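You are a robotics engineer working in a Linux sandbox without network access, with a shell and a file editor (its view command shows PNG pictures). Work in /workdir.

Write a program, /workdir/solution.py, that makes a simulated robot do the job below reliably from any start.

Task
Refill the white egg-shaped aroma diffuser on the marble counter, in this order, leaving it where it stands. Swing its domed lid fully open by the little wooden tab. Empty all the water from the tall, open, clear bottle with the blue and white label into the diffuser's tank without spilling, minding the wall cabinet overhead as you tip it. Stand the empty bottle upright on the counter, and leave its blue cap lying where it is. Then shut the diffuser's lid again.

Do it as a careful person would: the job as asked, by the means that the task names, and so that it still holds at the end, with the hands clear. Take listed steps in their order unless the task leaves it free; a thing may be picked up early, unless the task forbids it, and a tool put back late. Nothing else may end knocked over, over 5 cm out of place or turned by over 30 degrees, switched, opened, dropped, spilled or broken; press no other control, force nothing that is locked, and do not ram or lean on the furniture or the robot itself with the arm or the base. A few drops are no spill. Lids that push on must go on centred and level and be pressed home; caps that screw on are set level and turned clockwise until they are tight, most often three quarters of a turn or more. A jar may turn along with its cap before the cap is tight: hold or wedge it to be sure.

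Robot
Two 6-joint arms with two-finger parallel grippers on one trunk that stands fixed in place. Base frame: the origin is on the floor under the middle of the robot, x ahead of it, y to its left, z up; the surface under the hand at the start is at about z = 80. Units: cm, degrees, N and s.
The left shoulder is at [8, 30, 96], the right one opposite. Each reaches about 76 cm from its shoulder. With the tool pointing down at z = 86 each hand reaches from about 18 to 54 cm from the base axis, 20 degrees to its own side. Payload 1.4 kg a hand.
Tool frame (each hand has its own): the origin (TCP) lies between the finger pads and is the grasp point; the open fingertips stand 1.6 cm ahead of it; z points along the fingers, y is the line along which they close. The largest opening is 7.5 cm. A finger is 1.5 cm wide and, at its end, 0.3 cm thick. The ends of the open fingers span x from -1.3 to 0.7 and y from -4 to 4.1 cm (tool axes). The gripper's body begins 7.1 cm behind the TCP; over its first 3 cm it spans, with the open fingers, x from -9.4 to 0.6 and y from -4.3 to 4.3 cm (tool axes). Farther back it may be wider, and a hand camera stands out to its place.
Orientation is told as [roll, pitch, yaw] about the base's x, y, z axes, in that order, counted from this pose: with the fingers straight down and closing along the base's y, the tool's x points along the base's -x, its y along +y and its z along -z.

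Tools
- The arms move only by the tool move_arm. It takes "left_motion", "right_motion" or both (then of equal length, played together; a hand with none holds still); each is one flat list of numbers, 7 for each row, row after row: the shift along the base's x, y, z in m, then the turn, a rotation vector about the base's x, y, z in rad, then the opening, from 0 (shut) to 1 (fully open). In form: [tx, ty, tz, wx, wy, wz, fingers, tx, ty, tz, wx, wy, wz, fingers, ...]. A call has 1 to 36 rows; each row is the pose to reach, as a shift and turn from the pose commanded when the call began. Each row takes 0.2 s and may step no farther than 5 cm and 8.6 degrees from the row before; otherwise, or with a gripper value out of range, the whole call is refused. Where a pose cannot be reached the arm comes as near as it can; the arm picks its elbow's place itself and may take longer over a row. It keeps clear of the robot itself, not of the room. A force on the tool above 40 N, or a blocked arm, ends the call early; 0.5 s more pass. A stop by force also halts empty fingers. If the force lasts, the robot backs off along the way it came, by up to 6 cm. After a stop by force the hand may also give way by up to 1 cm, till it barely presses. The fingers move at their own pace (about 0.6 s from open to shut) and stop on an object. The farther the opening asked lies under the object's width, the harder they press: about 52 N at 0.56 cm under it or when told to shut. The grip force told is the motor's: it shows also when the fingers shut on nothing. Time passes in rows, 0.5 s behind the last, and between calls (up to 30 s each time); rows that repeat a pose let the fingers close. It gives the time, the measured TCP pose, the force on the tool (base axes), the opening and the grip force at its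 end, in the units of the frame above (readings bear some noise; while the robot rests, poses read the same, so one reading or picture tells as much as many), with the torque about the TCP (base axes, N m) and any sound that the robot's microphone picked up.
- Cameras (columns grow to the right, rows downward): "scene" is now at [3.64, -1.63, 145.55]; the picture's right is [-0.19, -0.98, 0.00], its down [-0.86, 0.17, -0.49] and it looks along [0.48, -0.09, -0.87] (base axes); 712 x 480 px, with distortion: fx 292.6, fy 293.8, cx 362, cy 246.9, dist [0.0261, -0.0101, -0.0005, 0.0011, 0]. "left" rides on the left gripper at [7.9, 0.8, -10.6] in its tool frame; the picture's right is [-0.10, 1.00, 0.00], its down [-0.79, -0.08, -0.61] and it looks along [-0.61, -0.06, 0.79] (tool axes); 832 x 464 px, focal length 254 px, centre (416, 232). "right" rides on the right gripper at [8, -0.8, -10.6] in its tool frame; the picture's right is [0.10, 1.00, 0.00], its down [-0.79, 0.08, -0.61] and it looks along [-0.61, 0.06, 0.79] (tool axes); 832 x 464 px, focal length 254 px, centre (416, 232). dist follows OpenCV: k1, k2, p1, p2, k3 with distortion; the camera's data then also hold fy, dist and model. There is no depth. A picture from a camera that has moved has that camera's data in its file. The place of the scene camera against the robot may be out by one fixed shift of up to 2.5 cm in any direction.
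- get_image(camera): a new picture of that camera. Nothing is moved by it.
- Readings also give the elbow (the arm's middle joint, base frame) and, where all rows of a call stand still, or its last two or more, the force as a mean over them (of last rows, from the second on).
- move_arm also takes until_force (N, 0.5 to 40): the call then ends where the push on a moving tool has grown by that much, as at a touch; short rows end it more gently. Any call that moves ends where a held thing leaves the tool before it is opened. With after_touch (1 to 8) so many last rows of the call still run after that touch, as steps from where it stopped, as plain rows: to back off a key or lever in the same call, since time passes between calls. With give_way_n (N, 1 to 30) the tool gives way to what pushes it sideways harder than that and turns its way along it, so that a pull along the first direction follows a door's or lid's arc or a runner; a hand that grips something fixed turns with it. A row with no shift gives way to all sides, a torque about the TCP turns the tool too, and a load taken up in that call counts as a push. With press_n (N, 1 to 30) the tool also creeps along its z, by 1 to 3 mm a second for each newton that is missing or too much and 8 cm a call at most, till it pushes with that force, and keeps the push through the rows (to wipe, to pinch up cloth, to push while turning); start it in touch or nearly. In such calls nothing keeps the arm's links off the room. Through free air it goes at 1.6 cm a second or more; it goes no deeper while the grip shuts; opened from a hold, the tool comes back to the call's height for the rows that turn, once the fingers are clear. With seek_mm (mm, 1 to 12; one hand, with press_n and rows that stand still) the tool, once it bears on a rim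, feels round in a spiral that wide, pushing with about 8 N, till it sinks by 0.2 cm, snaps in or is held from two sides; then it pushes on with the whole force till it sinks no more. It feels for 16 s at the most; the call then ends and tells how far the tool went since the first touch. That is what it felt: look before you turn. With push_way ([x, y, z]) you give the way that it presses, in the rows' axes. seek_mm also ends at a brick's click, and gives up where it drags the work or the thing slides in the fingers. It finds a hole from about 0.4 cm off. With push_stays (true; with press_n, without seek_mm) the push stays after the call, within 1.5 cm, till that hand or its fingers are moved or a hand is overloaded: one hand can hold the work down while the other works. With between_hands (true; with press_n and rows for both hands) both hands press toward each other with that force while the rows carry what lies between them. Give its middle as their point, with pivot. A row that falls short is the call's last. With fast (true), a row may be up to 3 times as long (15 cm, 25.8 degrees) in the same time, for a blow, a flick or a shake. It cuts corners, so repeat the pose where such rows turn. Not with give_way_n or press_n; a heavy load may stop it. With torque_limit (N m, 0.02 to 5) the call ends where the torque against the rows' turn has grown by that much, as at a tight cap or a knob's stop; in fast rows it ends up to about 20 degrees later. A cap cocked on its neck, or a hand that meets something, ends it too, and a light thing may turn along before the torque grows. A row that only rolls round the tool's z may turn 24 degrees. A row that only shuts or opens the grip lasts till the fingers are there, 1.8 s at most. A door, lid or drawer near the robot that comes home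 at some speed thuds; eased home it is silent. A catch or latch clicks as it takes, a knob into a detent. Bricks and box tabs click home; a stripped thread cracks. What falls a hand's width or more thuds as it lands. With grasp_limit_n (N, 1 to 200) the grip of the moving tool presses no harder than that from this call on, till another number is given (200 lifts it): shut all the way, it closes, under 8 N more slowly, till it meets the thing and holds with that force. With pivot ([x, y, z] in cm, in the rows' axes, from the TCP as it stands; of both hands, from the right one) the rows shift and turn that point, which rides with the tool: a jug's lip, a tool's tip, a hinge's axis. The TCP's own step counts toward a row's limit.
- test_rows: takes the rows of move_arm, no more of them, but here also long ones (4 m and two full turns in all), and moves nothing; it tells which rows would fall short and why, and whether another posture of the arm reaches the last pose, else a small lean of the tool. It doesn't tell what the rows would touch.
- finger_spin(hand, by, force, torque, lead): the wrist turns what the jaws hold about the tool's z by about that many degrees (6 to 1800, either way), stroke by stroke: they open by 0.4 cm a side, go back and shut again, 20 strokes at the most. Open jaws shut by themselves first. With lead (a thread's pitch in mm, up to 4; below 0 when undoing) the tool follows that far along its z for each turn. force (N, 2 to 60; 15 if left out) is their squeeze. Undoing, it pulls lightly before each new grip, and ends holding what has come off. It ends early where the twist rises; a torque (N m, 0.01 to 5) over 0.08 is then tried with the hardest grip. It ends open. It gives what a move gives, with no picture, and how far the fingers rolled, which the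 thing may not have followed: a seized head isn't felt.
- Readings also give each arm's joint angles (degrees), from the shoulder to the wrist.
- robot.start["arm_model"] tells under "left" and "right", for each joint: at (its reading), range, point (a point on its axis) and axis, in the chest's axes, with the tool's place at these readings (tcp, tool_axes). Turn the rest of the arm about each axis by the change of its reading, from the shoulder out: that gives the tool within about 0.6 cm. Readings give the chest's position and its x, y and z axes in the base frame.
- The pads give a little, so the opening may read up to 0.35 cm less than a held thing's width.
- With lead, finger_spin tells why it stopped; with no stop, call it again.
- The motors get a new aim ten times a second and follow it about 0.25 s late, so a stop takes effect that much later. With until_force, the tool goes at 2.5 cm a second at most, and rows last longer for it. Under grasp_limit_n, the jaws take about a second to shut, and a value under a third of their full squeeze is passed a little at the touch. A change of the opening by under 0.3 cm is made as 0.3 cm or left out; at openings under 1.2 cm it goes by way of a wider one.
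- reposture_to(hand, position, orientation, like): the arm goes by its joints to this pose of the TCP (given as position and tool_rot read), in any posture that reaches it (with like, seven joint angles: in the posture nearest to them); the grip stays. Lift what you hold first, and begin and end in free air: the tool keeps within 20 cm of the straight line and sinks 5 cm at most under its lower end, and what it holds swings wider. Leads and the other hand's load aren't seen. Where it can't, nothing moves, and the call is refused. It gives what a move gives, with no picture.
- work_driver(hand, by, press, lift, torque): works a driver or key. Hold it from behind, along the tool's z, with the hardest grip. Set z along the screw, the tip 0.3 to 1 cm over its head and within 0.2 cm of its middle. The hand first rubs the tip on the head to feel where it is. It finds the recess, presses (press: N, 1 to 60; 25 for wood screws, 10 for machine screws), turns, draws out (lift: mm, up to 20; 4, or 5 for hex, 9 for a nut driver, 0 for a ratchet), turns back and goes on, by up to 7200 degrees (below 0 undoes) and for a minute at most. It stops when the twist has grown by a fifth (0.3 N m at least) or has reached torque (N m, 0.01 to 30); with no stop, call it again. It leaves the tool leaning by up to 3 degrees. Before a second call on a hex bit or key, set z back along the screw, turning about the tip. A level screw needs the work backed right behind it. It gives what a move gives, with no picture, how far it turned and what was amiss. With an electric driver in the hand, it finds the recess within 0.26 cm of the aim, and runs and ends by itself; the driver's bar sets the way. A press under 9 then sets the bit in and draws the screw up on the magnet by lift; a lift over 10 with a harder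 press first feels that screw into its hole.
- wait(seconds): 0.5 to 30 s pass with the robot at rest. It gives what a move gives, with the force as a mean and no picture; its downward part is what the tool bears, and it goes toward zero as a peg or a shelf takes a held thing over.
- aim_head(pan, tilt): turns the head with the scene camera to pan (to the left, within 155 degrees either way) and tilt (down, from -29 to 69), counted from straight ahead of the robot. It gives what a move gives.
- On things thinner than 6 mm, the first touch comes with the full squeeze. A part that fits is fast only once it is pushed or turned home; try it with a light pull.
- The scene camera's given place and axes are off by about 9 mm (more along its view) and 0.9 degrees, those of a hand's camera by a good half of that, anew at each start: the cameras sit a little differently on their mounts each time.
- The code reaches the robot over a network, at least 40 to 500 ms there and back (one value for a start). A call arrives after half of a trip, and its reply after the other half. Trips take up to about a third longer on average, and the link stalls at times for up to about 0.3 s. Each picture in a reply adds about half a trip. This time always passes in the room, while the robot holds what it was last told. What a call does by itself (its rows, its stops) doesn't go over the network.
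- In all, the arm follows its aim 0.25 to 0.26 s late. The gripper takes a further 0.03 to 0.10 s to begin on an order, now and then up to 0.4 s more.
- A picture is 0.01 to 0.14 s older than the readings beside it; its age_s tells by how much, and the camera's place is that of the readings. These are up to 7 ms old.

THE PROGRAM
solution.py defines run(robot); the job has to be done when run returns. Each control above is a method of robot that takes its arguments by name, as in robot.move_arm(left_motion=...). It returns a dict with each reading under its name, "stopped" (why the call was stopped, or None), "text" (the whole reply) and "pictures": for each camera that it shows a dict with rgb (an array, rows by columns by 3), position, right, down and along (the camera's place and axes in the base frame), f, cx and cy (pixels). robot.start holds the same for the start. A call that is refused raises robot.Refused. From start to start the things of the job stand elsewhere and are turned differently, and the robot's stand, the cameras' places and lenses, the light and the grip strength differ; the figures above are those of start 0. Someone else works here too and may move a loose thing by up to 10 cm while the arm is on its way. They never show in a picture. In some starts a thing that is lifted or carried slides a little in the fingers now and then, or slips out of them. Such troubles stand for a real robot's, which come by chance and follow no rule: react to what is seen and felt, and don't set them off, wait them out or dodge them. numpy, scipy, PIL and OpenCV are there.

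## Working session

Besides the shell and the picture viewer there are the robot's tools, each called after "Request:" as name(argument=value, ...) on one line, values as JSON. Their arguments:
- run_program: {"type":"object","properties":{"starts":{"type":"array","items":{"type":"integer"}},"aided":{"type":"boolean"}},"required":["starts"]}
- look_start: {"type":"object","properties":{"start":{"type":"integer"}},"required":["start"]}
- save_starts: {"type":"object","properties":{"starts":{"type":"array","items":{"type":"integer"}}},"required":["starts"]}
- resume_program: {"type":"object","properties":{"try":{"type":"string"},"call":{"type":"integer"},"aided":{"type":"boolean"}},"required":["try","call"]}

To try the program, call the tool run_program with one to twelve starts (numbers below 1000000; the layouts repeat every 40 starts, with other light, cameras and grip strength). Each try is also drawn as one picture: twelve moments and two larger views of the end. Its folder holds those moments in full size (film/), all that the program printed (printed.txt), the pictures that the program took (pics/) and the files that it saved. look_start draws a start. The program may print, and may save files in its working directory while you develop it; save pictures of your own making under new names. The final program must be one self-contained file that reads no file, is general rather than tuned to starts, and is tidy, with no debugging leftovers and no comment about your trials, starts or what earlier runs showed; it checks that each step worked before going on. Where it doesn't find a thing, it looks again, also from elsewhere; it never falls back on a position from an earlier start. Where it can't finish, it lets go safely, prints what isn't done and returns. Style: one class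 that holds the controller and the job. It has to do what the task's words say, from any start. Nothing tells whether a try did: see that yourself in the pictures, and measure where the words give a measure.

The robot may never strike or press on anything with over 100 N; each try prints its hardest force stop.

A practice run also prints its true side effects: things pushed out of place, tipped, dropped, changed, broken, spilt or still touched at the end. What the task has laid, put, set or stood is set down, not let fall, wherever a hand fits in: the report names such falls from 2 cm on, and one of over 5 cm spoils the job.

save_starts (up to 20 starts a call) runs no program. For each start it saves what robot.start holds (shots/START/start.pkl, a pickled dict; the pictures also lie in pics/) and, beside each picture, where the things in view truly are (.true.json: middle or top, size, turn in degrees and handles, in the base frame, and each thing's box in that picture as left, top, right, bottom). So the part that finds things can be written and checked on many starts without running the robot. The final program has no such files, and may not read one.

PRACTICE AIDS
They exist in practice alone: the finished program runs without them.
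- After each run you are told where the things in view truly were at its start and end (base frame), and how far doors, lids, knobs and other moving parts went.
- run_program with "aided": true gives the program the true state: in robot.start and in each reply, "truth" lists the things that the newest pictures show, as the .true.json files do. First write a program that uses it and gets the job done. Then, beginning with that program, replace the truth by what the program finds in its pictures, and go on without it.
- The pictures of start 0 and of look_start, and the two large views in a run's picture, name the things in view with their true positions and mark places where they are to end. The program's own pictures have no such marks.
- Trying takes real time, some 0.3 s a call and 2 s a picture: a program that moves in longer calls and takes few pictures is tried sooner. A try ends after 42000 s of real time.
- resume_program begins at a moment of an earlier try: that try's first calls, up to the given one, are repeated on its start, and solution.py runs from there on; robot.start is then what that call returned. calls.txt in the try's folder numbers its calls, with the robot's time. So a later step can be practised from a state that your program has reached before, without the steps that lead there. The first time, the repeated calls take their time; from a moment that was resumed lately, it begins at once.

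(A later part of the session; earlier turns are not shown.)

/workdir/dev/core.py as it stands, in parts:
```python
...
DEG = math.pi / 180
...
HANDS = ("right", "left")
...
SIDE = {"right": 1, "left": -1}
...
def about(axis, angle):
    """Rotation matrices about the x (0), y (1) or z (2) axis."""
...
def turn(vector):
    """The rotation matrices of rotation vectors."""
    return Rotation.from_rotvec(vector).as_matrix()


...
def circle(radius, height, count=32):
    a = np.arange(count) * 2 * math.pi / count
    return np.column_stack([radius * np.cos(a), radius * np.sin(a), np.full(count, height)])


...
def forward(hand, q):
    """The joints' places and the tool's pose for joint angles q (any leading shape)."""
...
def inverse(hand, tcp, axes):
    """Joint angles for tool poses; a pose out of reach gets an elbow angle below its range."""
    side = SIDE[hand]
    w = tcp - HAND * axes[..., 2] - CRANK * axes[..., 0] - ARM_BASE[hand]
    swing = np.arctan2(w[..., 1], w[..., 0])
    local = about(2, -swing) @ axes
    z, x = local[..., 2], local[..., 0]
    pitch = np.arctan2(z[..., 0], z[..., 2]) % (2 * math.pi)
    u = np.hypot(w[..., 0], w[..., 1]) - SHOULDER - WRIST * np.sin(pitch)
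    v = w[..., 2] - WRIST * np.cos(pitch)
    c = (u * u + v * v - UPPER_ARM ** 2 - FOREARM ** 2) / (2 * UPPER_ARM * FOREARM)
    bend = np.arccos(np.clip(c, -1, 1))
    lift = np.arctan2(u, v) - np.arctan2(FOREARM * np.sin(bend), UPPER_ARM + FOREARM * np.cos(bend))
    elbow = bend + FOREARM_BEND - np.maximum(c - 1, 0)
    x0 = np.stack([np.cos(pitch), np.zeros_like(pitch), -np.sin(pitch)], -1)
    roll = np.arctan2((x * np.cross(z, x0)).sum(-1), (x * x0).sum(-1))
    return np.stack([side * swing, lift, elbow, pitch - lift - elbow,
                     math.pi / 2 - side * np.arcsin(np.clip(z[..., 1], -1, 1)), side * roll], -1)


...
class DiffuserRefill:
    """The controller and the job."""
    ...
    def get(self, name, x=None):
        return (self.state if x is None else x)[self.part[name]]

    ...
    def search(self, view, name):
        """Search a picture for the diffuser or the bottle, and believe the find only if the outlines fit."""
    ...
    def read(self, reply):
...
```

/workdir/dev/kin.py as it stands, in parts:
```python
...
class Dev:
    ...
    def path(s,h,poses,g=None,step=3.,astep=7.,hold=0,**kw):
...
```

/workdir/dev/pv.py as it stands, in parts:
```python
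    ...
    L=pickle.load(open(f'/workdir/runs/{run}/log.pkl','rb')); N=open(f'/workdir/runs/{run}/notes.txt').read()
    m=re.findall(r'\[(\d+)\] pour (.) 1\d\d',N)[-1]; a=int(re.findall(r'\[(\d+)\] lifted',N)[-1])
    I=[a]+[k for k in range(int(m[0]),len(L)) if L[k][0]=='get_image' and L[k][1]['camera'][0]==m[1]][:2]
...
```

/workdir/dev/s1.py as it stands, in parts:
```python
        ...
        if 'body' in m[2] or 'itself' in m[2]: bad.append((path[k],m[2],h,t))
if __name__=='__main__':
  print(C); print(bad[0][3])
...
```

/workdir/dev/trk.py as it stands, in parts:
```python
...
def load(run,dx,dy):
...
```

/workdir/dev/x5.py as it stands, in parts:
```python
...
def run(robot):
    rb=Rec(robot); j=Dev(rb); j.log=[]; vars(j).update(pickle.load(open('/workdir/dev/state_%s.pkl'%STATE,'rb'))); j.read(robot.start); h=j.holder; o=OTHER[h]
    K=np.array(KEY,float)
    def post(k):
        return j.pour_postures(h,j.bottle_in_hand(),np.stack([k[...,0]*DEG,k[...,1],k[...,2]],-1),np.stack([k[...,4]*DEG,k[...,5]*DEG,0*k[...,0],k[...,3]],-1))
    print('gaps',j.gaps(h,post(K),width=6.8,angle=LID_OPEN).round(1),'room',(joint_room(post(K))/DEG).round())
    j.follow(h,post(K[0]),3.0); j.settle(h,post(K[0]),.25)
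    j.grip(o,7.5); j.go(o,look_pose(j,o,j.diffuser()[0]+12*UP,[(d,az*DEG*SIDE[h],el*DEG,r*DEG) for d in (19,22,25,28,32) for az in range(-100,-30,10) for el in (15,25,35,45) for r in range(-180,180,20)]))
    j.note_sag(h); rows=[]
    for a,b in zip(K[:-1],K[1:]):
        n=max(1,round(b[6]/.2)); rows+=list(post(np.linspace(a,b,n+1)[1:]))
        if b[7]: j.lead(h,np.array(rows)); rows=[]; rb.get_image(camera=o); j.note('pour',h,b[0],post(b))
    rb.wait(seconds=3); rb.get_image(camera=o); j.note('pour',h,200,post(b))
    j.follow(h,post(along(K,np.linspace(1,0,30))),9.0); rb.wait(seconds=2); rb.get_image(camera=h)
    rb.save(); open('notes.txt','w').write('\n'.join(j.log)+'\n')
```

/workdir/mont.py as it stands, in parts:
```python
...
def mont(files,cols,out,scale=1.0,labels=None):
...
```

Request:
resume_program(try="021_start33", call=86, aided=true)

```text
start 33: the program ran to its end; ended at 217 s after 19 calls; force stops 0; side effects: water bottle tipped; aroma diffuser lid is still touched; water bottle is still touched; picture: runs/022_start33/film.png
truly, at the start (base frame, cm): aroma diffuser lid middle [63.5, -10.2, 92.0], turned to -0.0 degrees (shut 0.0, open 105.0); distilled water bottle middle [39.6, -14.1, 89.4], turned -131.0 degrees; aroma diffuser middle [63.4, -10.2, 85.5], turned 103.0 degrees; body lotion bottle middle [45.0, -41.5, 88.7], turned -100.0 degrees; body lotion bottle pump middle [44.2, -41.4, 99.7], slid to -0.0 (shut 0.0, open 1.4); straightener arm middle [40.2, 11.5, 85.1], turned to 9.0 degrees (shut 0.0, open 9.0); hair straightener middle [42.3, 11.5, 82.1], turned -90.0 degrees; distilled water bottle cap middle [28.0, -15.0, 80.8], turned 90.0 degrees; heat mat middle [42.0, 11.5, 80.2], turned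 -90.0 degrees; hair dryer middle [53.5, 46.5, 83.4], turned -99.0 degrees; make-up brush middle [59.8, -41.7, 87.4], turned -169.0 degrees; straightener key middle [53.0, 11.5, 84.1], slid to -0.0 (shut 0.0, open 0.3); brush pot middle [61.0, -40.5, 84.8], turned 90.0 degrees; pegs drawer middle [42.0, -26.5, 63.9], slid to 0.0 (shut 0.0, open 39.0); hair spray can middle [65.0, -28.5, 89.8], turned -95.0 degrees; face cloths drawer middle [42.0, 23.5, 63.9], slid to 0.0 (shut 0.0, open 39.0)
truly, at the end (base frame, cm): aroma diffuser lid middle [57.7, -12.8, 95.6], turned to 104.3 degrees (shut 0.0, open 105.0); distilled water bottle middle [63.9, 0.8, 94.2], turned 155.0 degrees; aroma diffuser middle [64.2, -10.5, 85.5], turned 109.0 degrees; aroma diffuser cord middle [62.9, -4.3, 89.4]; aroma diffuser plug middle [72.6, 8.5, 102.2], turned -90.0 degrees; hair straightener cord middle [67.2, 13.5, 86.8]; straightener key middle [53.0, 11.5, 84.1], slid to -0.0 (shut 0.0, open 0.3); hair straightener plug middle [72.6, 14.5, 102.2], turned -90.0 degrees; hair spray can middle [65.0, -28.5, 89.8], turned -95.0 degrees; hair straightener middle [42.3, 11.5, 82.1], turned -90.0 degrees; hair spray can cap middle [65.0, -28.5, 100.0], turned -95.0 degrees; straightener arm middle [40.2, 11.5, 85.1], turned to 9.0 degrees (shut 0.0, open 9.0); heat mat middle [42.0, 11.5, 80.2], turned -90.0 degrees; make-up brush middle [61.0, -37.7, 88.4], turned 85.0 degrees; distilled water bottle cap middle [28.0, -15.0, 80.8], turned 90.0 degrees; brush pot middle [61.0, -40.5, 84.8], turned 90.0 degrees
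truly, parts that move: aroma diffuser lid turns from 0 (shut) to 105 (open) degrees: -0 at the start, -0 to 105 on the way, 104.3 at the end; body lotion bottle pump slides from 0 (shut) to 14 (open) mm: -0 at the start, -0 to -0 on the way, -0 at the end; straightener arm turns from 0 (shut) to 9 (open) degrees: 9 at the start, 9 to 9 on the way, 9 at the end; straightener key slides from 0 (shut) to 3 (open) mm: -0 at the start, -0 to -0 on the way, -0 at the end; pegs drawer slides from 0 (shut) to 390 (open) mm: 0 at the start, 0 to 0 on the way, 0 at the end; face cloths drawer slides from 0 (shut) to 390 (open) mm: 0 at the start, 0 to 0 on the way, 0 at the end; hair dryer switch turns from 0 (shut) to 50 (open) degrees: -0 at the start, -0 to -0 on the way, -0 at the end
gaps [ 0.4 -0.2  1.   1.6  1.6  1.5  1.3] room [ 19. -14.   4.   5.   3.   8.   0.]
```

```bash
cd /workdir && cat > dev/lv2.py <<'EOF'
"all pictures of some experiments"
import sys,pickle,re,cv2,numpy as np; sys.path.insert(0,'/workdir'); from mont import mont
ims=[];lab=[]
for run in sys.argv[1:]:
    L=pickle.load(open(f'/workdir/runs/{run}/log.pkl','rb')); P=[list(r['pictures'].values())[0]['rgb'] for n,k,r in L if n=='get_image']
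    ims+=[np.ascontiguousarray(p[35:275,286:546,::-1]) for p in P[:-1]]+[np.ascontiguousarray(P[-1][0:240,286:546,::-1])]; lab+=[run[:3]]*len(P)
    print(run,[re.findall(r'B (\[.*?\] \d+)',l)[0] for l in open(f'/workdir/runs/{run}/notes.txt') if ' pour ' in l])
mont(ims,3,'/workdir/v/a.png',1.8,lab)
EOF
python3 dev/lv2.py 022_start33
```

```text
022_start33 ['[63.3, 0.7, 98.9] 96', '[63.3, 0.7, 101.8] 102', '[62.2, -0.7, 104.8] 114', '[62.6, -2.0, 105.9] 125', '[62.6, -2.0, 105.9] 125']
```

View /workdir/v/a.png

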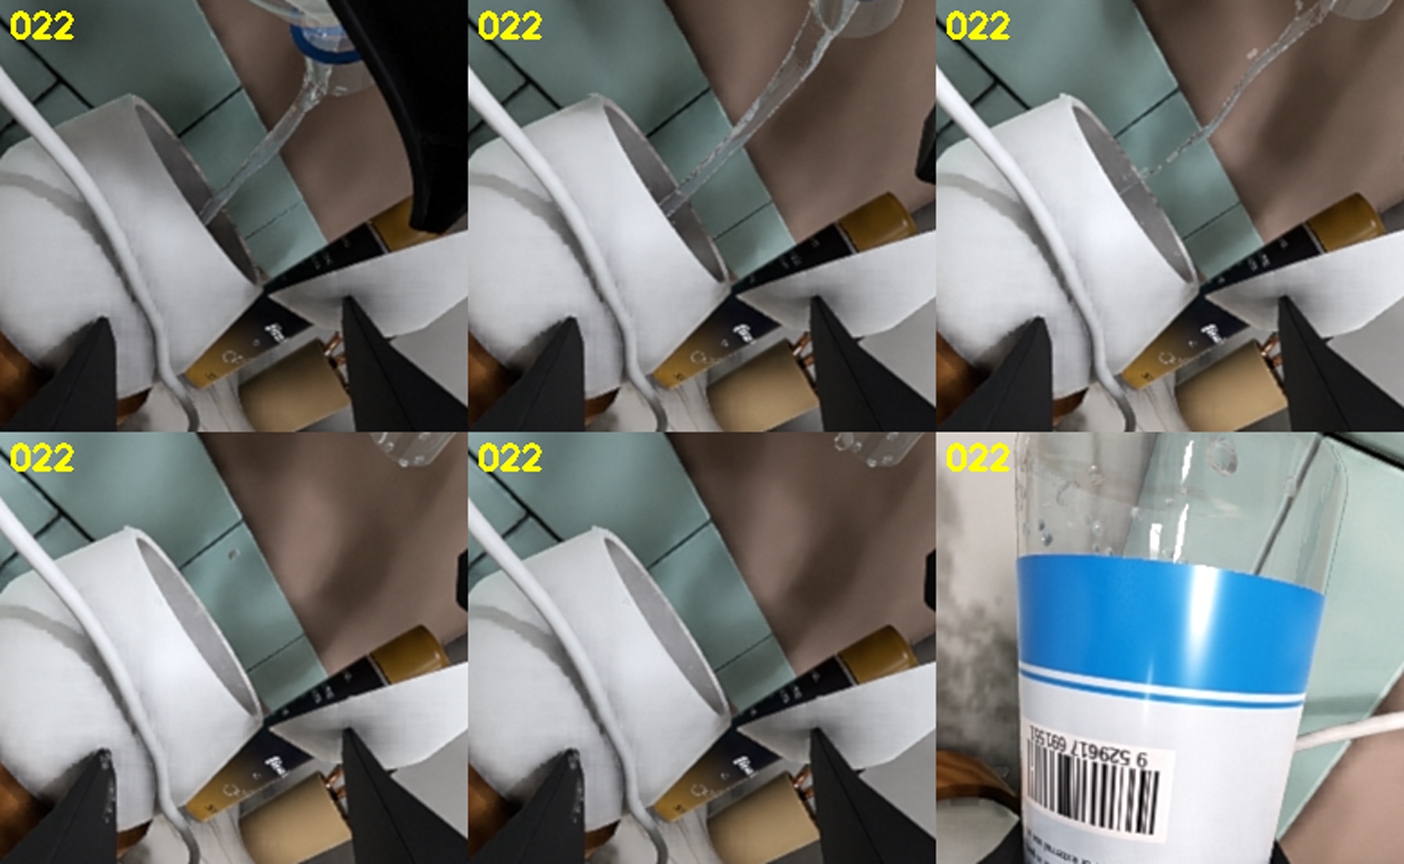

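```bash
cd /workdir && cut -c1-200 runs/022_start33/notes.txt; ls -l --time-style=full-iso solution.py /tmp/a.txt runs/022_start33/notes.txt | cut -c24-
```

```text
[4] look 1010.8339944295122 (19, -70.0, 14.999999999999998, -59.99999999999999)
[8] pour r 98 lid 105.0 /102 D [63.9, -10.4, 85.6] 1 / [ 63.2 -10.1] B [63.3, 0.7, 98.9] 96 / [62.8  0.7 99.3] 97 w 6.34 miss [ 0.  -0.4 -1.3] 
[10] pour r 104 lid 104.9 /102 D [64.0, -10.4, 85.6] 1 / [ 63.2 -10.1] B [63.3, 0.7, 101.8] 102 / [ 62.7   0.6 102.2] 104 w 6.34 miss [ 0.1 -0.3 -0.3] 
[12] pour r 116 lid 104.8 /102 D [64.0, -10.4, 85.6] 1 / [ 63.2 -10.1] B [62.2, -0.7, 104.8] 114 / [ 61.5  -0.9 105.2] 116 w 6.32 miss [ 0.4 -0.4  0.9] 
[14] pour r 127 lid 104.7 /102 D [64.0, -10.4, 85.6] 1 / [ 63.2 -10.1] B [62.6, -2.0, 105.9] 125 / [ 62.   -2.3 106.3] 127 w 6.32 miss [ 0.4 -0.3  0.7] 
[16] pour r 200 lid 104.5 /102 D [64.0, -10.4, 85.6] 1 / [ 63.2 -10.1] B [62.6, -2.0, 105.9] 125 / [ 62.   -2.3 106.3] 127 w 6.32 miss [ 0.4 -0.3  0.7] 
t  2083 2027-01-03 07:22:52.585636121 +0000 /tmp/a.txt
t   835 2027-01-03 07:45:40.943823669 +0000 runs/022_start33/notes.txt
t 80449 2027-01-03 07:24:20.769224366 +0000 solution.py
```

```bash
cd /workdir
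cat > dev/n.py <<'EOF'
"short form of a run's notes: n.py run [from to] [all]"
import sys,re
run=sys.argv[1]; a,b=(int(sys.argv[2]),int(sys.argv[3])) if len(sys.argv)>3 else (0,9999); last={}
for l in open(f'/workdir/runs/{run}/notes.txt'):
    m=re.match(r'\[(\d+)\]',l)
    if not m or not a<=int(m[1])<=b: continue
    if 'all' not in sys.argv and re.match(r'\[\d+\] (track|lid search)',l) and 'NO' not in l: continue
    l=l.strip()
    for key,pat in (('D',r' D \[.*?\] \S+ / \[.*?\]'),('B',r' B \[.*?\] \S+ / \[.*?\] \d+'),('w',r' w \S+')):
        m=re.search(pat,l)
        if m:
            if last.get(key)==m[0]: l=l.replace(m[0],'')
            last[key]=m[0]
    print(re.sub(r' +',' ',l).replace('[ ','[').replace(' ]',']').replace(',',''))
EOF
python3 dev/n.py 021_start9
```

```text
[2] search scene bottle 79/112 tab 0/0
[2] search scene diffuser 34/37 tab 10/11
[12] survey r 0 lid -0.0 /0 D [58.1 -16.4 85.5] 0 / [58.6 -16.6] B [42.2 -25.5 89.4] 0 / [42.5 -25.7 89.4] 0 w 0.0 wall 75.5 -63.0
[12] plan right 0.2 [[-32.0 0.0 -96.0] [-24.0 8.0 -72.0]]
[16] close in r 0 lid -0.0 /0 D [58.1 -16.4 85.5] 0 / [58.5 -16.7] B [42.2 -25.5 89.4] 0 / [42.4 -25.7 89.4] 0 miss [0. 0.1 -0.1]
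[18] close in r 0 lid -0.0 /0 miss [-0.1 0. -0.]
[19] push r 0 lid 9.0 /0 miss [-0.1 -0.1 -0.1]
[20] push r 0 lid 20.7 /9 miss [0.2 0.3 0.2]
[21] push r 0 lid 28.8 /18 miss [0.2 0.2 0.1]
[22] push r 0 lid 37.9 /27 miss [0. 0. 0.2]
[23] push r 0 lid 43.9 /36 miss [-0.2 -0.2 -0.3]
[24] push r 0 lid 55.2 /45 miss [0. -0.1 0.]
[25] push r 0 lid 65.8 /54 miss [0.1 0. 0.2]
[26] push r 0 lid 73.5 /63 miss [-0.1 -0.1 -0.1]
[27] push r 0 lid 83.8 /72 miss [-0. 0.2 0.1]
[28] push r 0 lid 92.8 /81 miss [0. -0.2 -0.]
[29] push r 0 lid 102.8 /90 miss [0.1 0.1 0.1]
[30] push r 0 lid 105.0 /99 D [58.4 -16.3 85.8] 3 / [58.5 -16.7] miss [0. 0. 0.2]
[37] survey r 0 lid 105.0 /104 D [58.1 -16.4 85.5] 0 / [58.4 -16.7] B [42.2 -25.5 89.4] 0 / [42.3 -25.7 89.4] 0 wall 75.1 -61.5
[37] plan left 2.6 (array([10.3 0.  1.3]) -52)
[45] close in l 0 lid 105.0 /104 D [58.1 -16.4 85.5] 0 / [58.5 -16.9] B [42.2 -25.5 89.4] 0 / [42.5 -25.9 89.4] 0 w 7.47 miss [-0.1 -0.1 -0.2]
[48] close in l 0 lid 105.0 /104 D [58.1 -16.4 85.5] 0 / [58.5 -16.8] B [42.3 -25.6 89.4] 0 / [42.5 -25.8 89.4] 0 miss [-0.2 -0.2 0.2]
[50] close in l 0 lid 105.0 /104 miss [0. -0. -0.1]
[58] lifted l 0 lid 105.0 /104 D [58.1 -16.4 85.5] 0 / [58.4 -16.7] B [42.3 -25.5 93.6] 4 / [42.6 -25.8 93.5] 0 w 6.52
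[59] plan 1.6 [[-30.0 60.0 1.0 0.0] [-10.0 60.0 2.0 0.0] [-10.0 50.0 0.0 0.0]]
[66] pour l 44 lid 105.0 /103 D [58.1 -16.4 85.5] 0 / [58.5 -16.6] B [51.1 -24.5 95.1] 43 / [51.6 -24.9 95.1] 44 miss [0.1 -0. -0.2]
[69] pour l 68 lid 105.0 /103 B [51.3 -24.4 93.8] 67 / [51.6 -24.8 93.7] 68 miss [0.1 0.1 -0.1]
[71] pour l 127 lid 105.0 /103 B [52.7 -20.8 100.7] 125 / [53.3 -21.3 101.] 127 w 6.5 miss [0.3 -0. 1.3]
[82] down l 0 lid 105.0 /103 D [58.1 -16.4 85.5] 0 / [58.4 -16.6] B [42.1 -25.9 89.5] 4 / [42.3 -25.9 89.4] 0 w 6.48
[85] stood l 0 lid 105.0 /103 D [58.1 -16.4 85.5] 0 / [58.3 -16.4] B [42.4 -26.4 89.4] 0 / [42.5 -26.4 89.4] 0 w 7.49
[91] survey r 0 lid 105.0 /104 B [42.4 -26.4 89.4] 0 / [42.6 -26.4 89.4] 0 w 0.0 wall 75.0 -60.5
[91] plan left 0.1 [[-64.0 0.0 -48.0] [-56.0 8.0 -36.0]]
[98] close in l 0 lid 105.0 /104 miss [0.1 0. 0.1]
[103] close in l 0 lid 105.0 /104 D [58.1 -16.4 85.5] 0 / [57.8 -16.9] miss [1.3 1.3 0.5]
[108] close in l 0 lid 105.0 /104 D [58.1 -16.4 85.5] 0 / [57.2 -17.2] miss [1.2 1.3 0.3]
[113] close in l 0 lid 105.0 /104 D [58.1 -16.4 85.5] 0 / [56.9 -17.5] miss [1.1 1.2 0.2]
[114] push l 0 lid 18.9 /104 D [58.7 -16.6 85.5] 0 / [56.9 -17.5] miss [-9.6 -8.2 -1.6]
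[115] push l 0 lid 18.8 /104 miss [0.5 0.3 1.4]
[116] push l 0 lid 18.7 /104 miss [-0.4 -0.2 -0.7]
[117] push l 0 lid 18.7 /104 miss [0.3 0.1 0.8]
[118] push l 0 lid 18.7 /104 miss [-0. -0.1 -0.9]
[119] push l 0 lid 18.6 /95 miss [-0.2 -0.2 -0.1]
[120] push l 0 lid 18.6 /86 miss [0. 0. 0.1]
[121] push l 0 lid 18.5 /77 miss [-0.1 0.1 -0.]
[122] push l 0 lid 18.5 /68 miss [0. -0.1 -0.]
[123] push l 0 lid 18.5 /59 miss [0. 0.1 0.]
[124] push l 0 lid 18.4 /50 miss [-0. -0.1 0.1]
[125] push l 0 lid 18.4 /42 miss [-0. -0.1 0.1]
[126] push l 0 lid 18.3 /33 miss [-0. 0.2 -0.1]
[127] push l 0 lid 18.3 /24 miss [0.1 -0. -0.9]
[128] push l 0 lid 18.2 /24 miss [0. -0. -0.]
[129] push l 0 lid 18.2 /15 miss [-0. -0.1 0.3]
[130] push l 0 lid 18.2 /6 miss [-0.1 0. -0.]
[137] survey r 0 lid 17.8 /18 D [58.7 -16.6 85.5] 0 / [58.8 -16.6] wall 75.0 -60.5
[137] plan right 0.0 [[-56.0 16.0 -36.0] [-56.0 16.0 -36.0]]
[144] close in r 0 lid 17.5 /18 B [42.4 -26.4 89.4] 0 / [42.5 -26.4 89.4] 0 miss [0.3 0. -0.2]
[149] close in r 0 lid 16.0 /18 D [58.7 -16.6 85.5] 0 / [58.9 -16.5] miss [-0. 0.2 0.2]
[151] close in r 0 lid 16.0 /18 D [58.7 -16.6 85.5] 0 / [58.8 -16.5] miss [0.1 0.1 0.1]
[152] push r 0 lid 12.6 /18 miss [0.1 0.1 -0.3]
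[153] push r 0 lid 12.6 /16 miss [-0. 0. -0.1]
[154] push r 0 lid 12.3 /14 miss [0.3 0.1 0.2]
[155] push r 0 lid 10.1 /12 miss [-0. 0.1 0.1]
[156] push r 0 lid 5.1 /11 miss [0. -0.1 -0.4]
[157] push r 0 lid 5.1 /9 miss [0.1 0.2 0.6]
[158] push r 0 lid 5.0 /9 miss [-0.2 -0.2 0.]
[159] push r 0 lid 4.2 /7 miss [0.3 0.3 -0.]
[160] push r 0 lid 4.0 /6 miss [0. -0.1 0.3]
[161] push r 0 lid 0.5 /4 miss [0. 0.2 -0.1]
[162] push r 0 lid -0.0 /2 miss [0.2 -0. 0.1]
[163] push r 0 lid -0.0 /0 miss [-0. 0.1 0.4]
[164] push r 0 lid -0.0 /0 miss [0.2 -0.2 0.6]
[171] survey r 0 lid -0.0 /0 wall 74.9 -61.0
```

```bash
cd /workdir && python3 dev/n.py 021_start26 0 102
```

```text
[2] search scene bottle 97/115 tab 0/0
[2] search scene diffuser 35/37 tab 9/9
[12] survey r 0 lid -0.0 /0 D [48.3 -16.5 85.5] 0 / [48.2 -16.6] B [45.7 -3.6 89.4] 0 / [45.6 -3.6 89.4] 0 w 0.0 wall 75.8 -51.5
[12] plan left 0.1 [[-8.0 0.0 -96.0] [16.0 -8.0 -96.0]]
[19] close in l 0 lid -0.0 /0 D [48.3 -16.5 85.5] 0 / [48.5 -16.5] B [45.7 -3.6 89.4] 0 / [45.6 -3.8 89.4] 0 miss [-0.1 -0.4 -0.]
[24] close in l 0 lid -0.0 /-0 D [48.3 -16.5 85.5] 0 / [48.4 -16.6] miss [0. 0.1 -0.]
[29] close in l 0 lid -0.0 /-0 miss [0.1 0. -0.1]
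[30] push l 0 lid 4.3 /-0 miss [-0.1 0.2 -0.7]
[31] push l 0 lid 12.2 /-0 miss [0. -0.2 0.7]
[32] push l 0 lid 12.4 /-0 miss [0.1 0.2 -0.]
[33] push l 0 lid 17.4 /9 miss [-0. -0.2 0.]
[34] push l 0 lid 23.1 /18 miss [-0.2 0. -0.5]
[35] push l 0 lid 36.7 /27 miss [0.1 -0. 0.9]
[36] push l 0 lid 34.9 /27 miss [-0.3 -0.2 0.5]
[37] push l 0 lid 29.8 /27 D [48.5 -16.5 85.6] 2 / [48.4 -16.6] miss [-0.1 -0.1 -0.]
[38] push l 0 lid 30.5 /36 D [48.9 -16.4 86.0] 6 / [48.4 -16.6] miss [0.2 -0. -0.5]
[39] push l 0 lid 29.0 /45 D [48.3 -16.5 85.5] 0 / [48.4 -16.6] miss [0.4 0.4 -0.2]
[40] push l 0 lid 29.0 /54 miss [-0.1 -0.2 -0.3]
[41] push l 0 lid 29.0 /63 miss [0.2 0.2 -0.1]
[42] push l 0 lid 29.0 /72 miss [-0. 0.1 -0.1]
[43] push l 0 lid 29.1 /81 D [48.4 -16.7 85.5] 0 / [48.4 -16.6] miss [-0.5 -0.6 0.1]
[44] push l 0 lid 30.0 /81 D [48.6 -16.6 85.7] 2 / [48.4 -16.6] miss [0.1 -0. 0.2]
[45] push l 0 lid 28.5 /90 D [49.1 -16.5 86.1] 7 / [48.4 -16.6] miss [-0.1 0.1 0.2]
[46] push l 0 lid 25.2 /99 D [49.8 -16.5 86.5] 13 / [48.4 -16.6] miss [-0.2 0. 0.9]
[54] survey r 0 lid 30.5 /31 D [48.6 -16.8 85.5] 0 / [48.4 -17.] B [45.7 -3.6 89.4] 0 / [45.5 -3.8 89.4] 0 wall 75.6 -51.5
[54] plan right 0.0 [[24.0 24.0 -84.0] [24.0 24.0 -48.0]]
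[62] close in r 0 lid 30.5 /31 D [48.6 -16.8 85.5] 0 / [48.3 -17.] miss [-0.2 0.1 0.2]
[65] close in r 0 lid 30.5 /31 miss [-0. 0.1 0.1]
[66] push r 0 lid 35.3 /31 miss [-0.1 0. -0.3]
[67] push r 0 lid 43.0 /37 miss [0. -0.1 -0.2]
[68] push r 0 lid 50.6 /44 miss [-0. 0. -0.]
[69] push r 0 lid 57.9 /50 miss [0. 0. 0.1]
[70] push r 0 lid 64.7 /56 miss [0.1 -0. 0.1]
[71] push r 0 lid 70.7 /63 miss [-0. 0.1 -0.1]
[72] push r 0 lid 77.9 /69 miss [0. -0.1 0.2]
[73] push r 0 lid 84.9 /76 miss [0. 0.1 -0.]
[74] push r 0 lid 91.7 /82 miss [0.1 -0.1 0.2]
[75] push r 0 lid 98.5 /89 miss [0. 0.1 -0.]
[76] push r 0 lid 104.3 /95 miss [0. -0. 0.3]
[77] push r 0 lid 105.0 /102 D [48.9 -16.7 85.7] 3 / [48.3 -17.] miss [-0.1 -0. -0.1]
[84] survey r 0 lid 105.0 /106 D [48.6 -16.8 85.5] 0 / [48.4 -17.] wall 75.5 -51.5
[84] plan right 2.5 (array([8.9 0.  2.]) 12)
[92] close in r 0 lid 105.0 /106 D [48.6 -16.8 85.5] 0 / [48.5 -17.] B [45.7 -3.6 89.4] 0 / [45.7 -3.7 89.4] 0 w 7.49 miss [0. 0. -0.]
[94] close in r 0 lid 105.0 /106 D [48.6 -16.8 85.5] 0 / [48.4 -17.] B [45.7 -3.6 89.4] 0 / [45.7 -3.8 89.4] 0 miss [-0. 0. 0.1]
[100] lifted r 0 lid 105.0 /105 D [48.6 -16.8 85.5] 0 / [48.5 -17.] B [45.7 -3.7 93.3] 2 / [45.6 -3.8 93.1] 1 w 6.43
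[101] plan 1.4 [[0.0 -60.0 1.0 0.0] [0.0 -60.0 2.0 0.0] [0.0 -40.0 0.0 0.0]]
```

```bash
cd /workdir && cat > dev/im.py <<'EOF'
"im.py scale run:call,call ... : logged pictures"
import sys,pickle,cv2,numpy as np; sys.path.insert(0,'/workdir'); from mont import mont
ims=[];lab=[]
for a in sys.argv[2:]:
    run,cs=a.split(':'); L=pickle.load(open(f'/workdir/runs/{run}/log.pkl','rb'))
    for c in map(int,cs.split(',')):
        while L[c][0]!='get_image': c+=1
        ims.append(np.ascontiguousarray(list(L[c][2]['pictures'].values())[0]['rgb'][...,::-1])); lab.append('%s %d %s'%(run,c,L[c][1]['camera']))
mont([((i/255.)**0.8*255).astype('uint8') for i in ims],2,'/workdir/v/a.png',float(sys.argv[1]),lab)
EOF
python3 dev/im.py 0.85 021_start9:93,98,103,113 021_start26:19,29; python3 - <<'EOF'
import pickle
L=pickle.load(open('/workdir/runs/021_start9/log.pkl','rb'))
for i in range(97,117):
    n,k,r=L[i]
    if n=='move_arm': print(i,r['clock'],r['left_position'],r['left_contact_force'],r['left_torque'],r['left_joint angles'])
print(L[112][2]['text'][:300])
EOF
```

```text
97 219.2 [65.57, -8.76, 101.66] [-7.5, 2.3, -1.1] [-0.03, -0.09, -0.01] [22.0, 70.8, 0.0, 35.9, -20.6, 47.7, 49.0]
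99 221.7 [65.94, -9.73, 101.98] [-14.9, 10.9, 0.9] [-0.62, -0.57, 2.86] [22.8, 74.9, 0.0, 27.0, -15.7, 49.1, 48.4]
100 223.3 [66.07, -9.92, 102.04] [-18.3, 14.4, 1.0] [-0.77, -0.66, 3.94] [23.0, 75.6, 0.0, 26.0, -15.9, 49.8, 48.9]
101 224.9 [66.04, -10.1, 101.98] [-10.2, 13.0, 1.5] [-0.84, -0.7, 3.8] [23.2, 75.3, 0.0, 27.0, -17.1, 50.1, 48.7]
102 226.5 [66.01, -10.24, 101.94] [2.4, 8.9, 2.3] [-0.51, -0.44, 3.75] [23.4, 75.0, 0.0, 27.7, -17.6, 50.7, 48.8]
104 229.0 [66.17, -10.44, 101.98] [1.6, 8.7, 0.7] [-0.28, -0.15, 0.74] [23.9, 72.7, 0.0, 32.8, -20.9, 53.6, 49.1]
105 230.8 [66.12, -10.55, 101.88] [-5.1, 12.8, 1.1] [-0.41, -0.21, 1.49] [24.0, 72.9, 0.0, 31.8, -19.3, 53.5, 48.6]
106 232.6 [65.81, -10.53, 101.86] [-10.2, 16.5, 2.7] [-0.27, -0.21, 1.0] [23.9, 73.2, 0.0, 30.9, -18.3, 51.8, 48.7]
107 234.2 [65.42, -10.7, 101.82] [5.0, 11.6, 3.0] [-0.19, -0.06, 0.79] [24.0, 72.4, 0.0, 33.0, -19.8, 51.2, 48.8]
109 236.8 [65.04, -10.77, 101.77] [8.2, 10.2, 1.7] [-0.37, -0.02, 0.81] [24.1, 71.1, 0.0, 35.0, -20.0, 50.9, 48.9]
110 238.4 [65.08, -10.9, 101.76] [-17.0, 24.8, 0.8] [-1.16, -0.59, 3.55] [24.2, 71.9, 0.0, 33.4, -18.6, 50.9, 49.1]
111 240.0 [64.92, -11.03, 101.8] [6.9, 16.4, 1.6] [-0.7, 0.0, 2.0] [24.4, 71.4, 0.0, 34.5, -19.7, 51.1, 49.2]
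112 241.6 [65.06, -11.24, 101.7] [-5.8, 22.4, 1.0] [-0.87, -0.18, 2.08] [24.7, 71.2, 0.0, 35.4, -21.0, 52.3, 48.9]
114 245.3 [52.67, -21.39, 100.83] [-1.2, 2.3, -2.2] [-0.06, 0.0, -0.03] [36.5, 65.3, 0.0, 39.6, -8.0, 45.1, 34.0]
115 249.7 [62.75, -12.88, 103.82] [3.7, -2.1, 0.5] [0.02, 0.04, -0.02] [27.6, 63.7, 0.0, 38.5, -9.6, 54.1, 33.2]
116 251.3 [61.91, -13.46, 101.79] [-2.3, 1.7, 0.2] [-0.02, 0.0, -0.01] [28.2, 64.1, 0.0, 39.8, -7.7, 53.7, 34.4]
clock: 241.6
left_position: [65.06, -11.24, 101.7]
left_tool_rot: [-94.7, -43.6, 30.7]
left_contact_force: [-5.8, 22.4, 1.0]
left_torque: [-0.87, -0.18, 2.08]
left_gripper_width: 0.0
left_grasp_force: 0.1
left_joint angles: [24.7, 71.2, 0.0, 35.4, -21.0, 52.3, 48.9]
left_elbow: [30.51, 18.69, 104.5]
```

View /workdir/v/a.png

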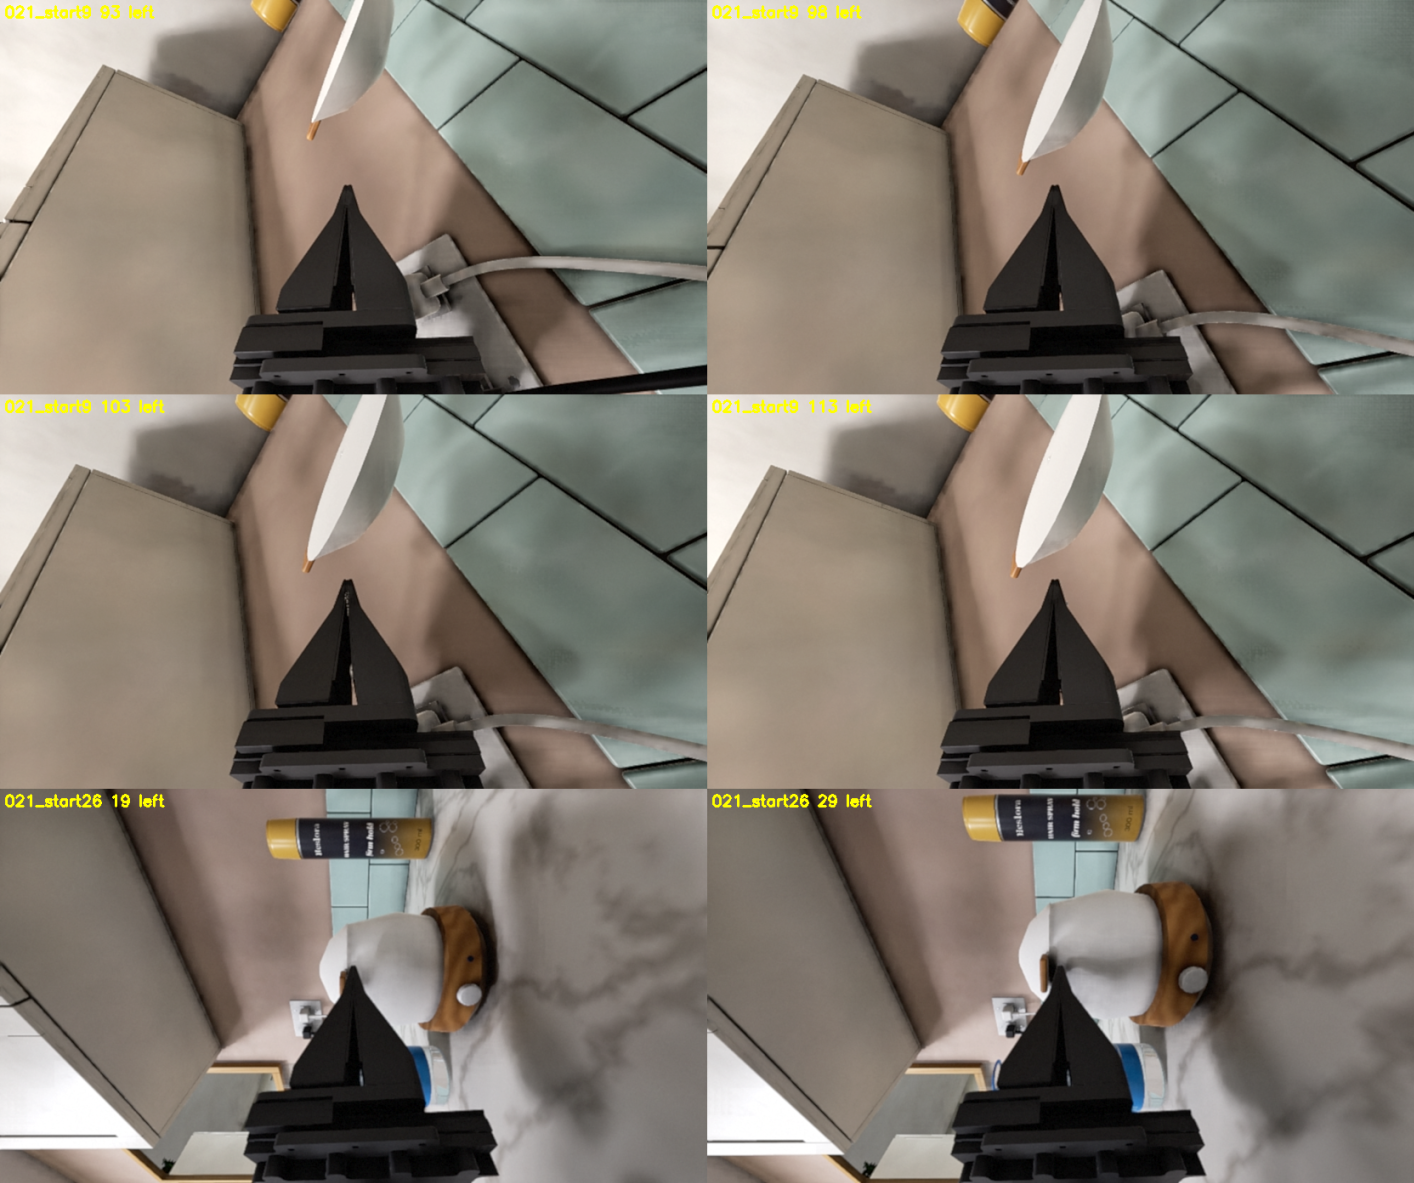

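```bash
cd /workdir && cat > dev/f2.py <<'EOF'
"lags of all joints at the end of each move, from the logged rows"
import sys,pickle; sys.path.insert(0,'/workdir/dev')
from core import *
np.set_printoptions(precision=2,suppress=True,linewidth=170)
def moves(run):
    L=pickle.load(open(f'/workdir/runs/{run}/log.pkl','rb')); j=DiffuserRefill(SimpleNamespace(start=L[0][2])); cmd={h:j.joints[h].copy() for h in HANDS}; out=[]
    for i,(n,k,r) in enumerate(L):
        if n!='move_arm': continue
        h='left' if 'left_motion' in k else 'right'; rows=np.reshape(k[h+'_motion'],(-1,7)); a=forward(h,cmd[h]); before=j.joints[h].copy()
        Q=inverse(h,a.tcp+rows[:,:3]*100,turn(rows[:,3:6])@a.axes); j.read(r)
        out.append(SimpleNamespace(i=i,h=h,Q=np.vstack([cmd[h],Q]),q0=before,q=j.joints[h].copy(),w=j.width[h],F=j.force[h])); cmd[h]=j.joints[h].copy() if r['stopped'] or 'out of reach' in r['text'] else Q[-1]
    return out
if __name__=='__main__':
    import cv2
    im=np.full((len(sys.argv[1:])*240,6*230,3),255,np.uint8)
    for a,run in enumerate(sys.argv[1:]):
        for m in moves(run):
            if 3<m.w<7: continue
            arm=forward(m.h,m.q); reach=np.hypot(*(arm.knuckle-arm.shoulder)[:2]); lag=(m.Q[-1]-m.q)/DEG
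            for k in range(6):
                d=(m.q-m.q0)[k]/DEG; e=(m.Q[-1]-m.Q[-3])[k]
                c=(200,200,200) if abs(d)<0.15 or d*e<=0 else (0,0,220) if d>0 else (220,80,0)
                p=(int(k*230+10+reach*3.5),int(a*240+120-lag[k]*55))
                cv2.circle(im,p,3,c,-1 if m.h=='right' else 1)
        for v in (-1,0,1): cv2.line(im,(0,a*240+120-55*v),(1380,a*240+120-55*v),(0,0,0) if v==0 else (170,220,170),1)
        cv2.putText(im,run,(2,a*240+14),0,0.5,(0,0,0))
    for k in range(6): cv2.line(im,(k*230,0),(k*230,9999),(0,0,0),1)
    cv2.imwrite('/workdir/v/a.png',im)
EOF
python3 dev/f2.py 021_start22 021_start9 021_start26 021_start33
```

```text
(no output)
```

View /workdir/v/a.png

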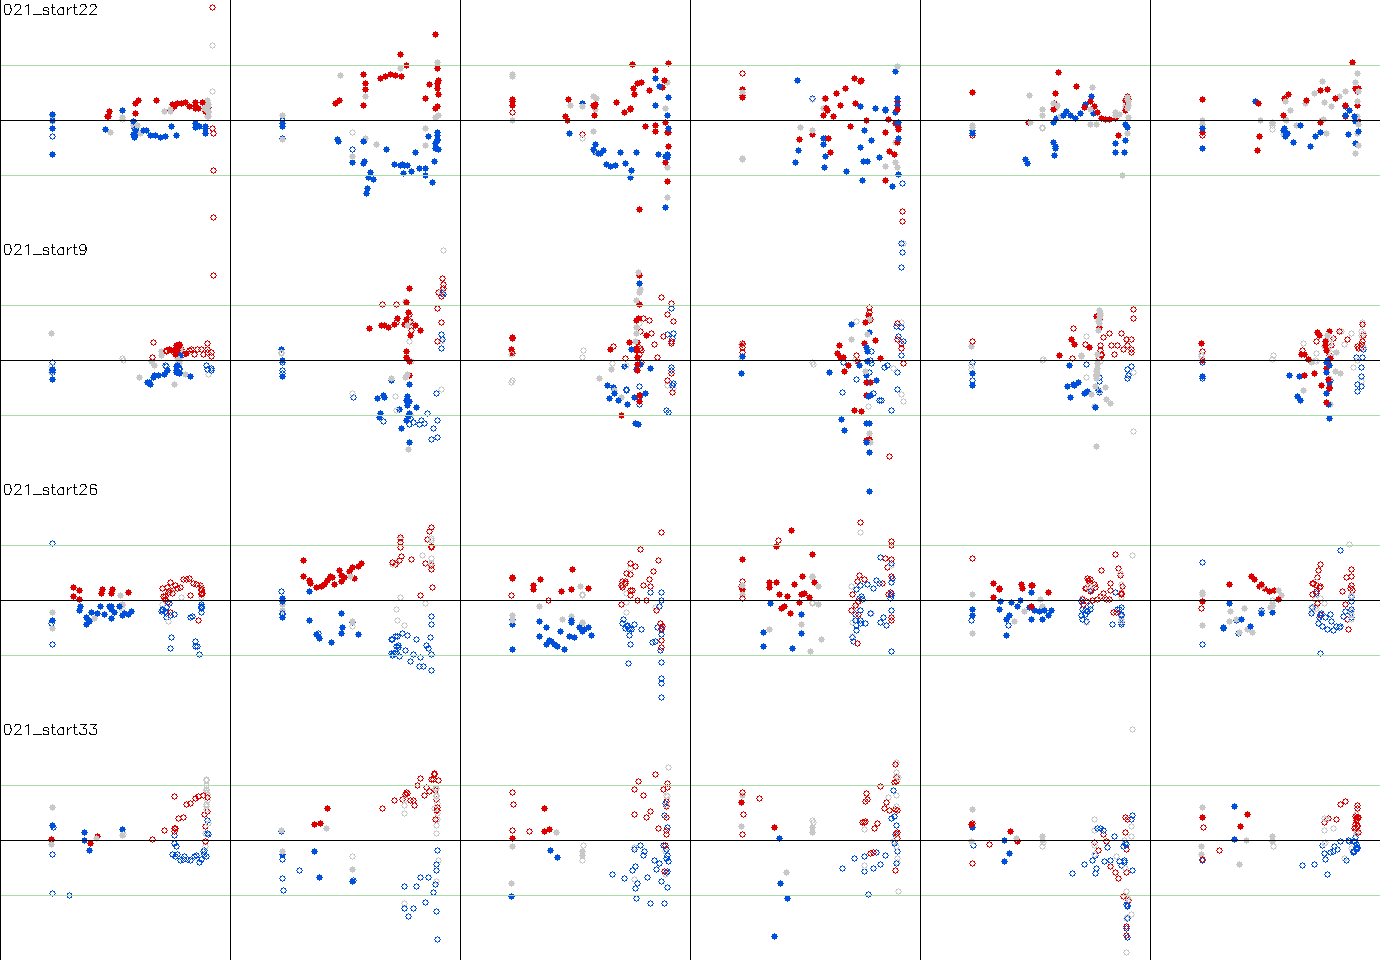

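```bash
cd /workdir && cat > dev/f3.py <<'EOF'
from f2 import *
from scipy.optimize import least_squares
import cv2
def levers(h,q):
    a=forward(h,q); hand=a.knuckle+6*a.axes[...,2]; out=about(2,SIDE[h]*q[...,0])[...,0]
    r=lambda p,o: ((p-o)*out).sum(-1)
    return np.abs(np.stack([0*q[...,0],(r(a.elbow,a.shoulder)+r(a.wrist,a.shoulder)+r(hand,a.shoulder))/3,(r(a.wrist,a.elbow)+r(hand,a.elbow))/2,r(hand,a.wrist),0*q[...,0],0*q[...,0]],-1))
im=np.full((len(sys.argv[1:])*240,6*230,3),255,np.uint8)
for a,run in enumerate(sys.argv[1:]):
    MM=moves(run)
    for h in HANDS:
        M=[m for m in MM if m.h==h and not 3<m.w<7]
        C=np.array([m.Q[-1] for m in M]); q=np.array([m.q for m in M]); d=np.array([m.q-m.q0 for m in M])/DEG; e=np.array([m.Q[-1]-m.Q[-3] for m in M]); sg=np.where((abs(d)>0.15)&(d*e>0),np.sign(d),0)
        A=forward(h,C); lv=levers(h,q)
        lag=lambda p: (inverse(h,A.tcp+p[:3],A.axes@turn(p[3:6]*DEG))-q)/DEG-p[15:21]
        f=lambda p: np.r_[((lag(p)-sg*(p[6:12]+np.r_[0,p[12:15],0,0]*lv))*abs(sg)).ravel(),0.3*p[15:21],0.1*p[:6]]
        r=least_squares(f,np.zeros(21),loss='cauchy',f_scale=0.1); p=r.x; res=r.fun[:-12].reshape(-1,6)
        print(run,h,len(M),'off',p[:6],'F',p[6:12],(p[12:15]*10),'joff',p[15:],'mad',np.array([np.median(abs(res[sg[:,k]!=0,k])) for k in range(6)]))
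        print('    start',forward(h,M[0].q0).tcp,M[0].q0/DEG)
        for l,s,v,m in zip(lag(p),sg,lv,M):
            for k in range(6): cv2.circle(im,(int(k*230+10+(v[k] if 0<k<4 else v[1])*[4,4,6,14,4,4][k]),int(a*240+120-l[k]*55)),3,(200,200,200) if s[k]==0 else (0,0,220) if s[k]>0 else (220,80,0),-1 if h=='right' else 1)
    for v in (-1,0,1): cv2.line(im,(0,a*240+120-55*v),(1380,a*240+120-55*v),(0,0,0) if v==0 else (170,220,170),1)
for k in range(6): cv2.line(im,(k*230,0),(k*230,9999),(0,0,0),1)
cv2.imwrite('/workdir/v/a.png',im)
EOF
python3 dev/f3.py 021_start22 021_start9 021_start26 021_start33
```

```text
021_start22 right 75 off [-0.04  0.01 -0.03  0.12  0.11  0.64] F [ 0.22  0.27  0.22 -0.24  0.22  0.29] [0.15 0.1  0.39] joff [ 0.04 -0.04 -0.08 -0.08  0.12  0.7 ] mad [0.07 0.21 0.16 0.39 0.15 0.11]
    start [ 39.75 -30.    88.43] [-0.15 26.72 93.42 59.65 89.6  -0.35]
021_start22 left 3 off [ 0. -0.  0.  0. -0. -0.] F [  0.29  -0.06 -28.27  -1.5   -0.27  -0.28] [ 0.26 10.35  3.  ] joff [ 0.  0.  0.  0.  0. -0.] mad [0. 0. 0. 0. 0. 0.]
    start [39.61 30.03 88.53] [-0.26 26.74 93.24 60.23 89.5  -0.26]
021_start9 right 47 off [-0.09  0.11 -0.08 -0.12  0.15 -0.23] F [ 0.21  0.46  0.09 -0.08  0.39  0.25] [0.06 0.16 0.24] joff [ 0.14  0.07 -0.26  0.24  0.17 -0.  ] mad [0.05 0.15 0.25 0.28 0.09 0.28]
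    start [ 49.72 -30.22  87.72] [-0.18 51.92 53.03 74.75 90.2  -0.38]
021_start9 left 53 off [ 0.04  0.03  0.06 -0.11 -0.04 -0.07] F [ 0.16 -0.05  0.09 -0.88  0.28  0.29] [0.29 0.11 0.96] joff [-0.03 -0.08 -0.16  0.34  0.07  0.03] mad [0.05 0.19 0.26 0.34 0.14 0.12]
    start [39.8  30.26 88.43] [-0.25 26.83 93.27 59.7  90.3  -0.35]
021_start26 right 37 off [ 0.01  0.05 -0.    0.01 -0.05  0.07] F [ 0.18  0.08 -0.1   0.71  0.21  0.28] [ 0.22  0.21 -0.27] joff [ 0.03  0.03 -0.18 -0.3   0.05  0.03] mad [0.04 0.08 0.14 0.2  0.08 0.07]
    start [ 39.79 -30.27  88.43] [-0.31 26.81 93.3  59.69 90.2  -0.41]
021_start26 left 68 off [-0.17 -0.1   0.03 -0.07  0.06 -0.02] F [0.19 0.32 0.57 1.26 0.2  0.28] [ 0.14 -0.08 -0.92] joff [ 0.19 -0.2  -0.08  0.1   0.12  0.06] mad [0.08 0.16 0.14 0.26 0.14 0.14]
    start [39.7  30.14 88.51] [-0.   26.75 93.23 60.02 90.4  -0.3 ]
021_start33 right 12 off [ 0.01  0.01 -0.14 -0.2   0.1  -0.14] F [-0.08 -0.03 -0.29  2.65  0.05  0.02] [ 0.38  0.3  -2.83] joff [ 0.04  0.21 -0.18  0.12 -0.06  0.1 ] mad [0.06 0.04 0.04 0.06 0.07 0.05]
    start [ 39.58 -30.2   88.44] [-0.16 26.73 93.46 60.01 90.3  -0.26]
021_start33 left 63 off [-0.1  -0.07 -0.13  0.03  0.14 -0.02] F [0.32 0.58 2.54 1.78 0.05 0.25] [ 0.07 -0.7  -1.2 ] joff [ 0.19 -0.07  0.38 -0.16 -0.08  0.11] mad [0.13 0.16 0.26 0.19 0.32 0.08]
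    start [39.78 30.3  88.48] [-0.29 26.75 93.26 59.79 90.4  -0.19]
```

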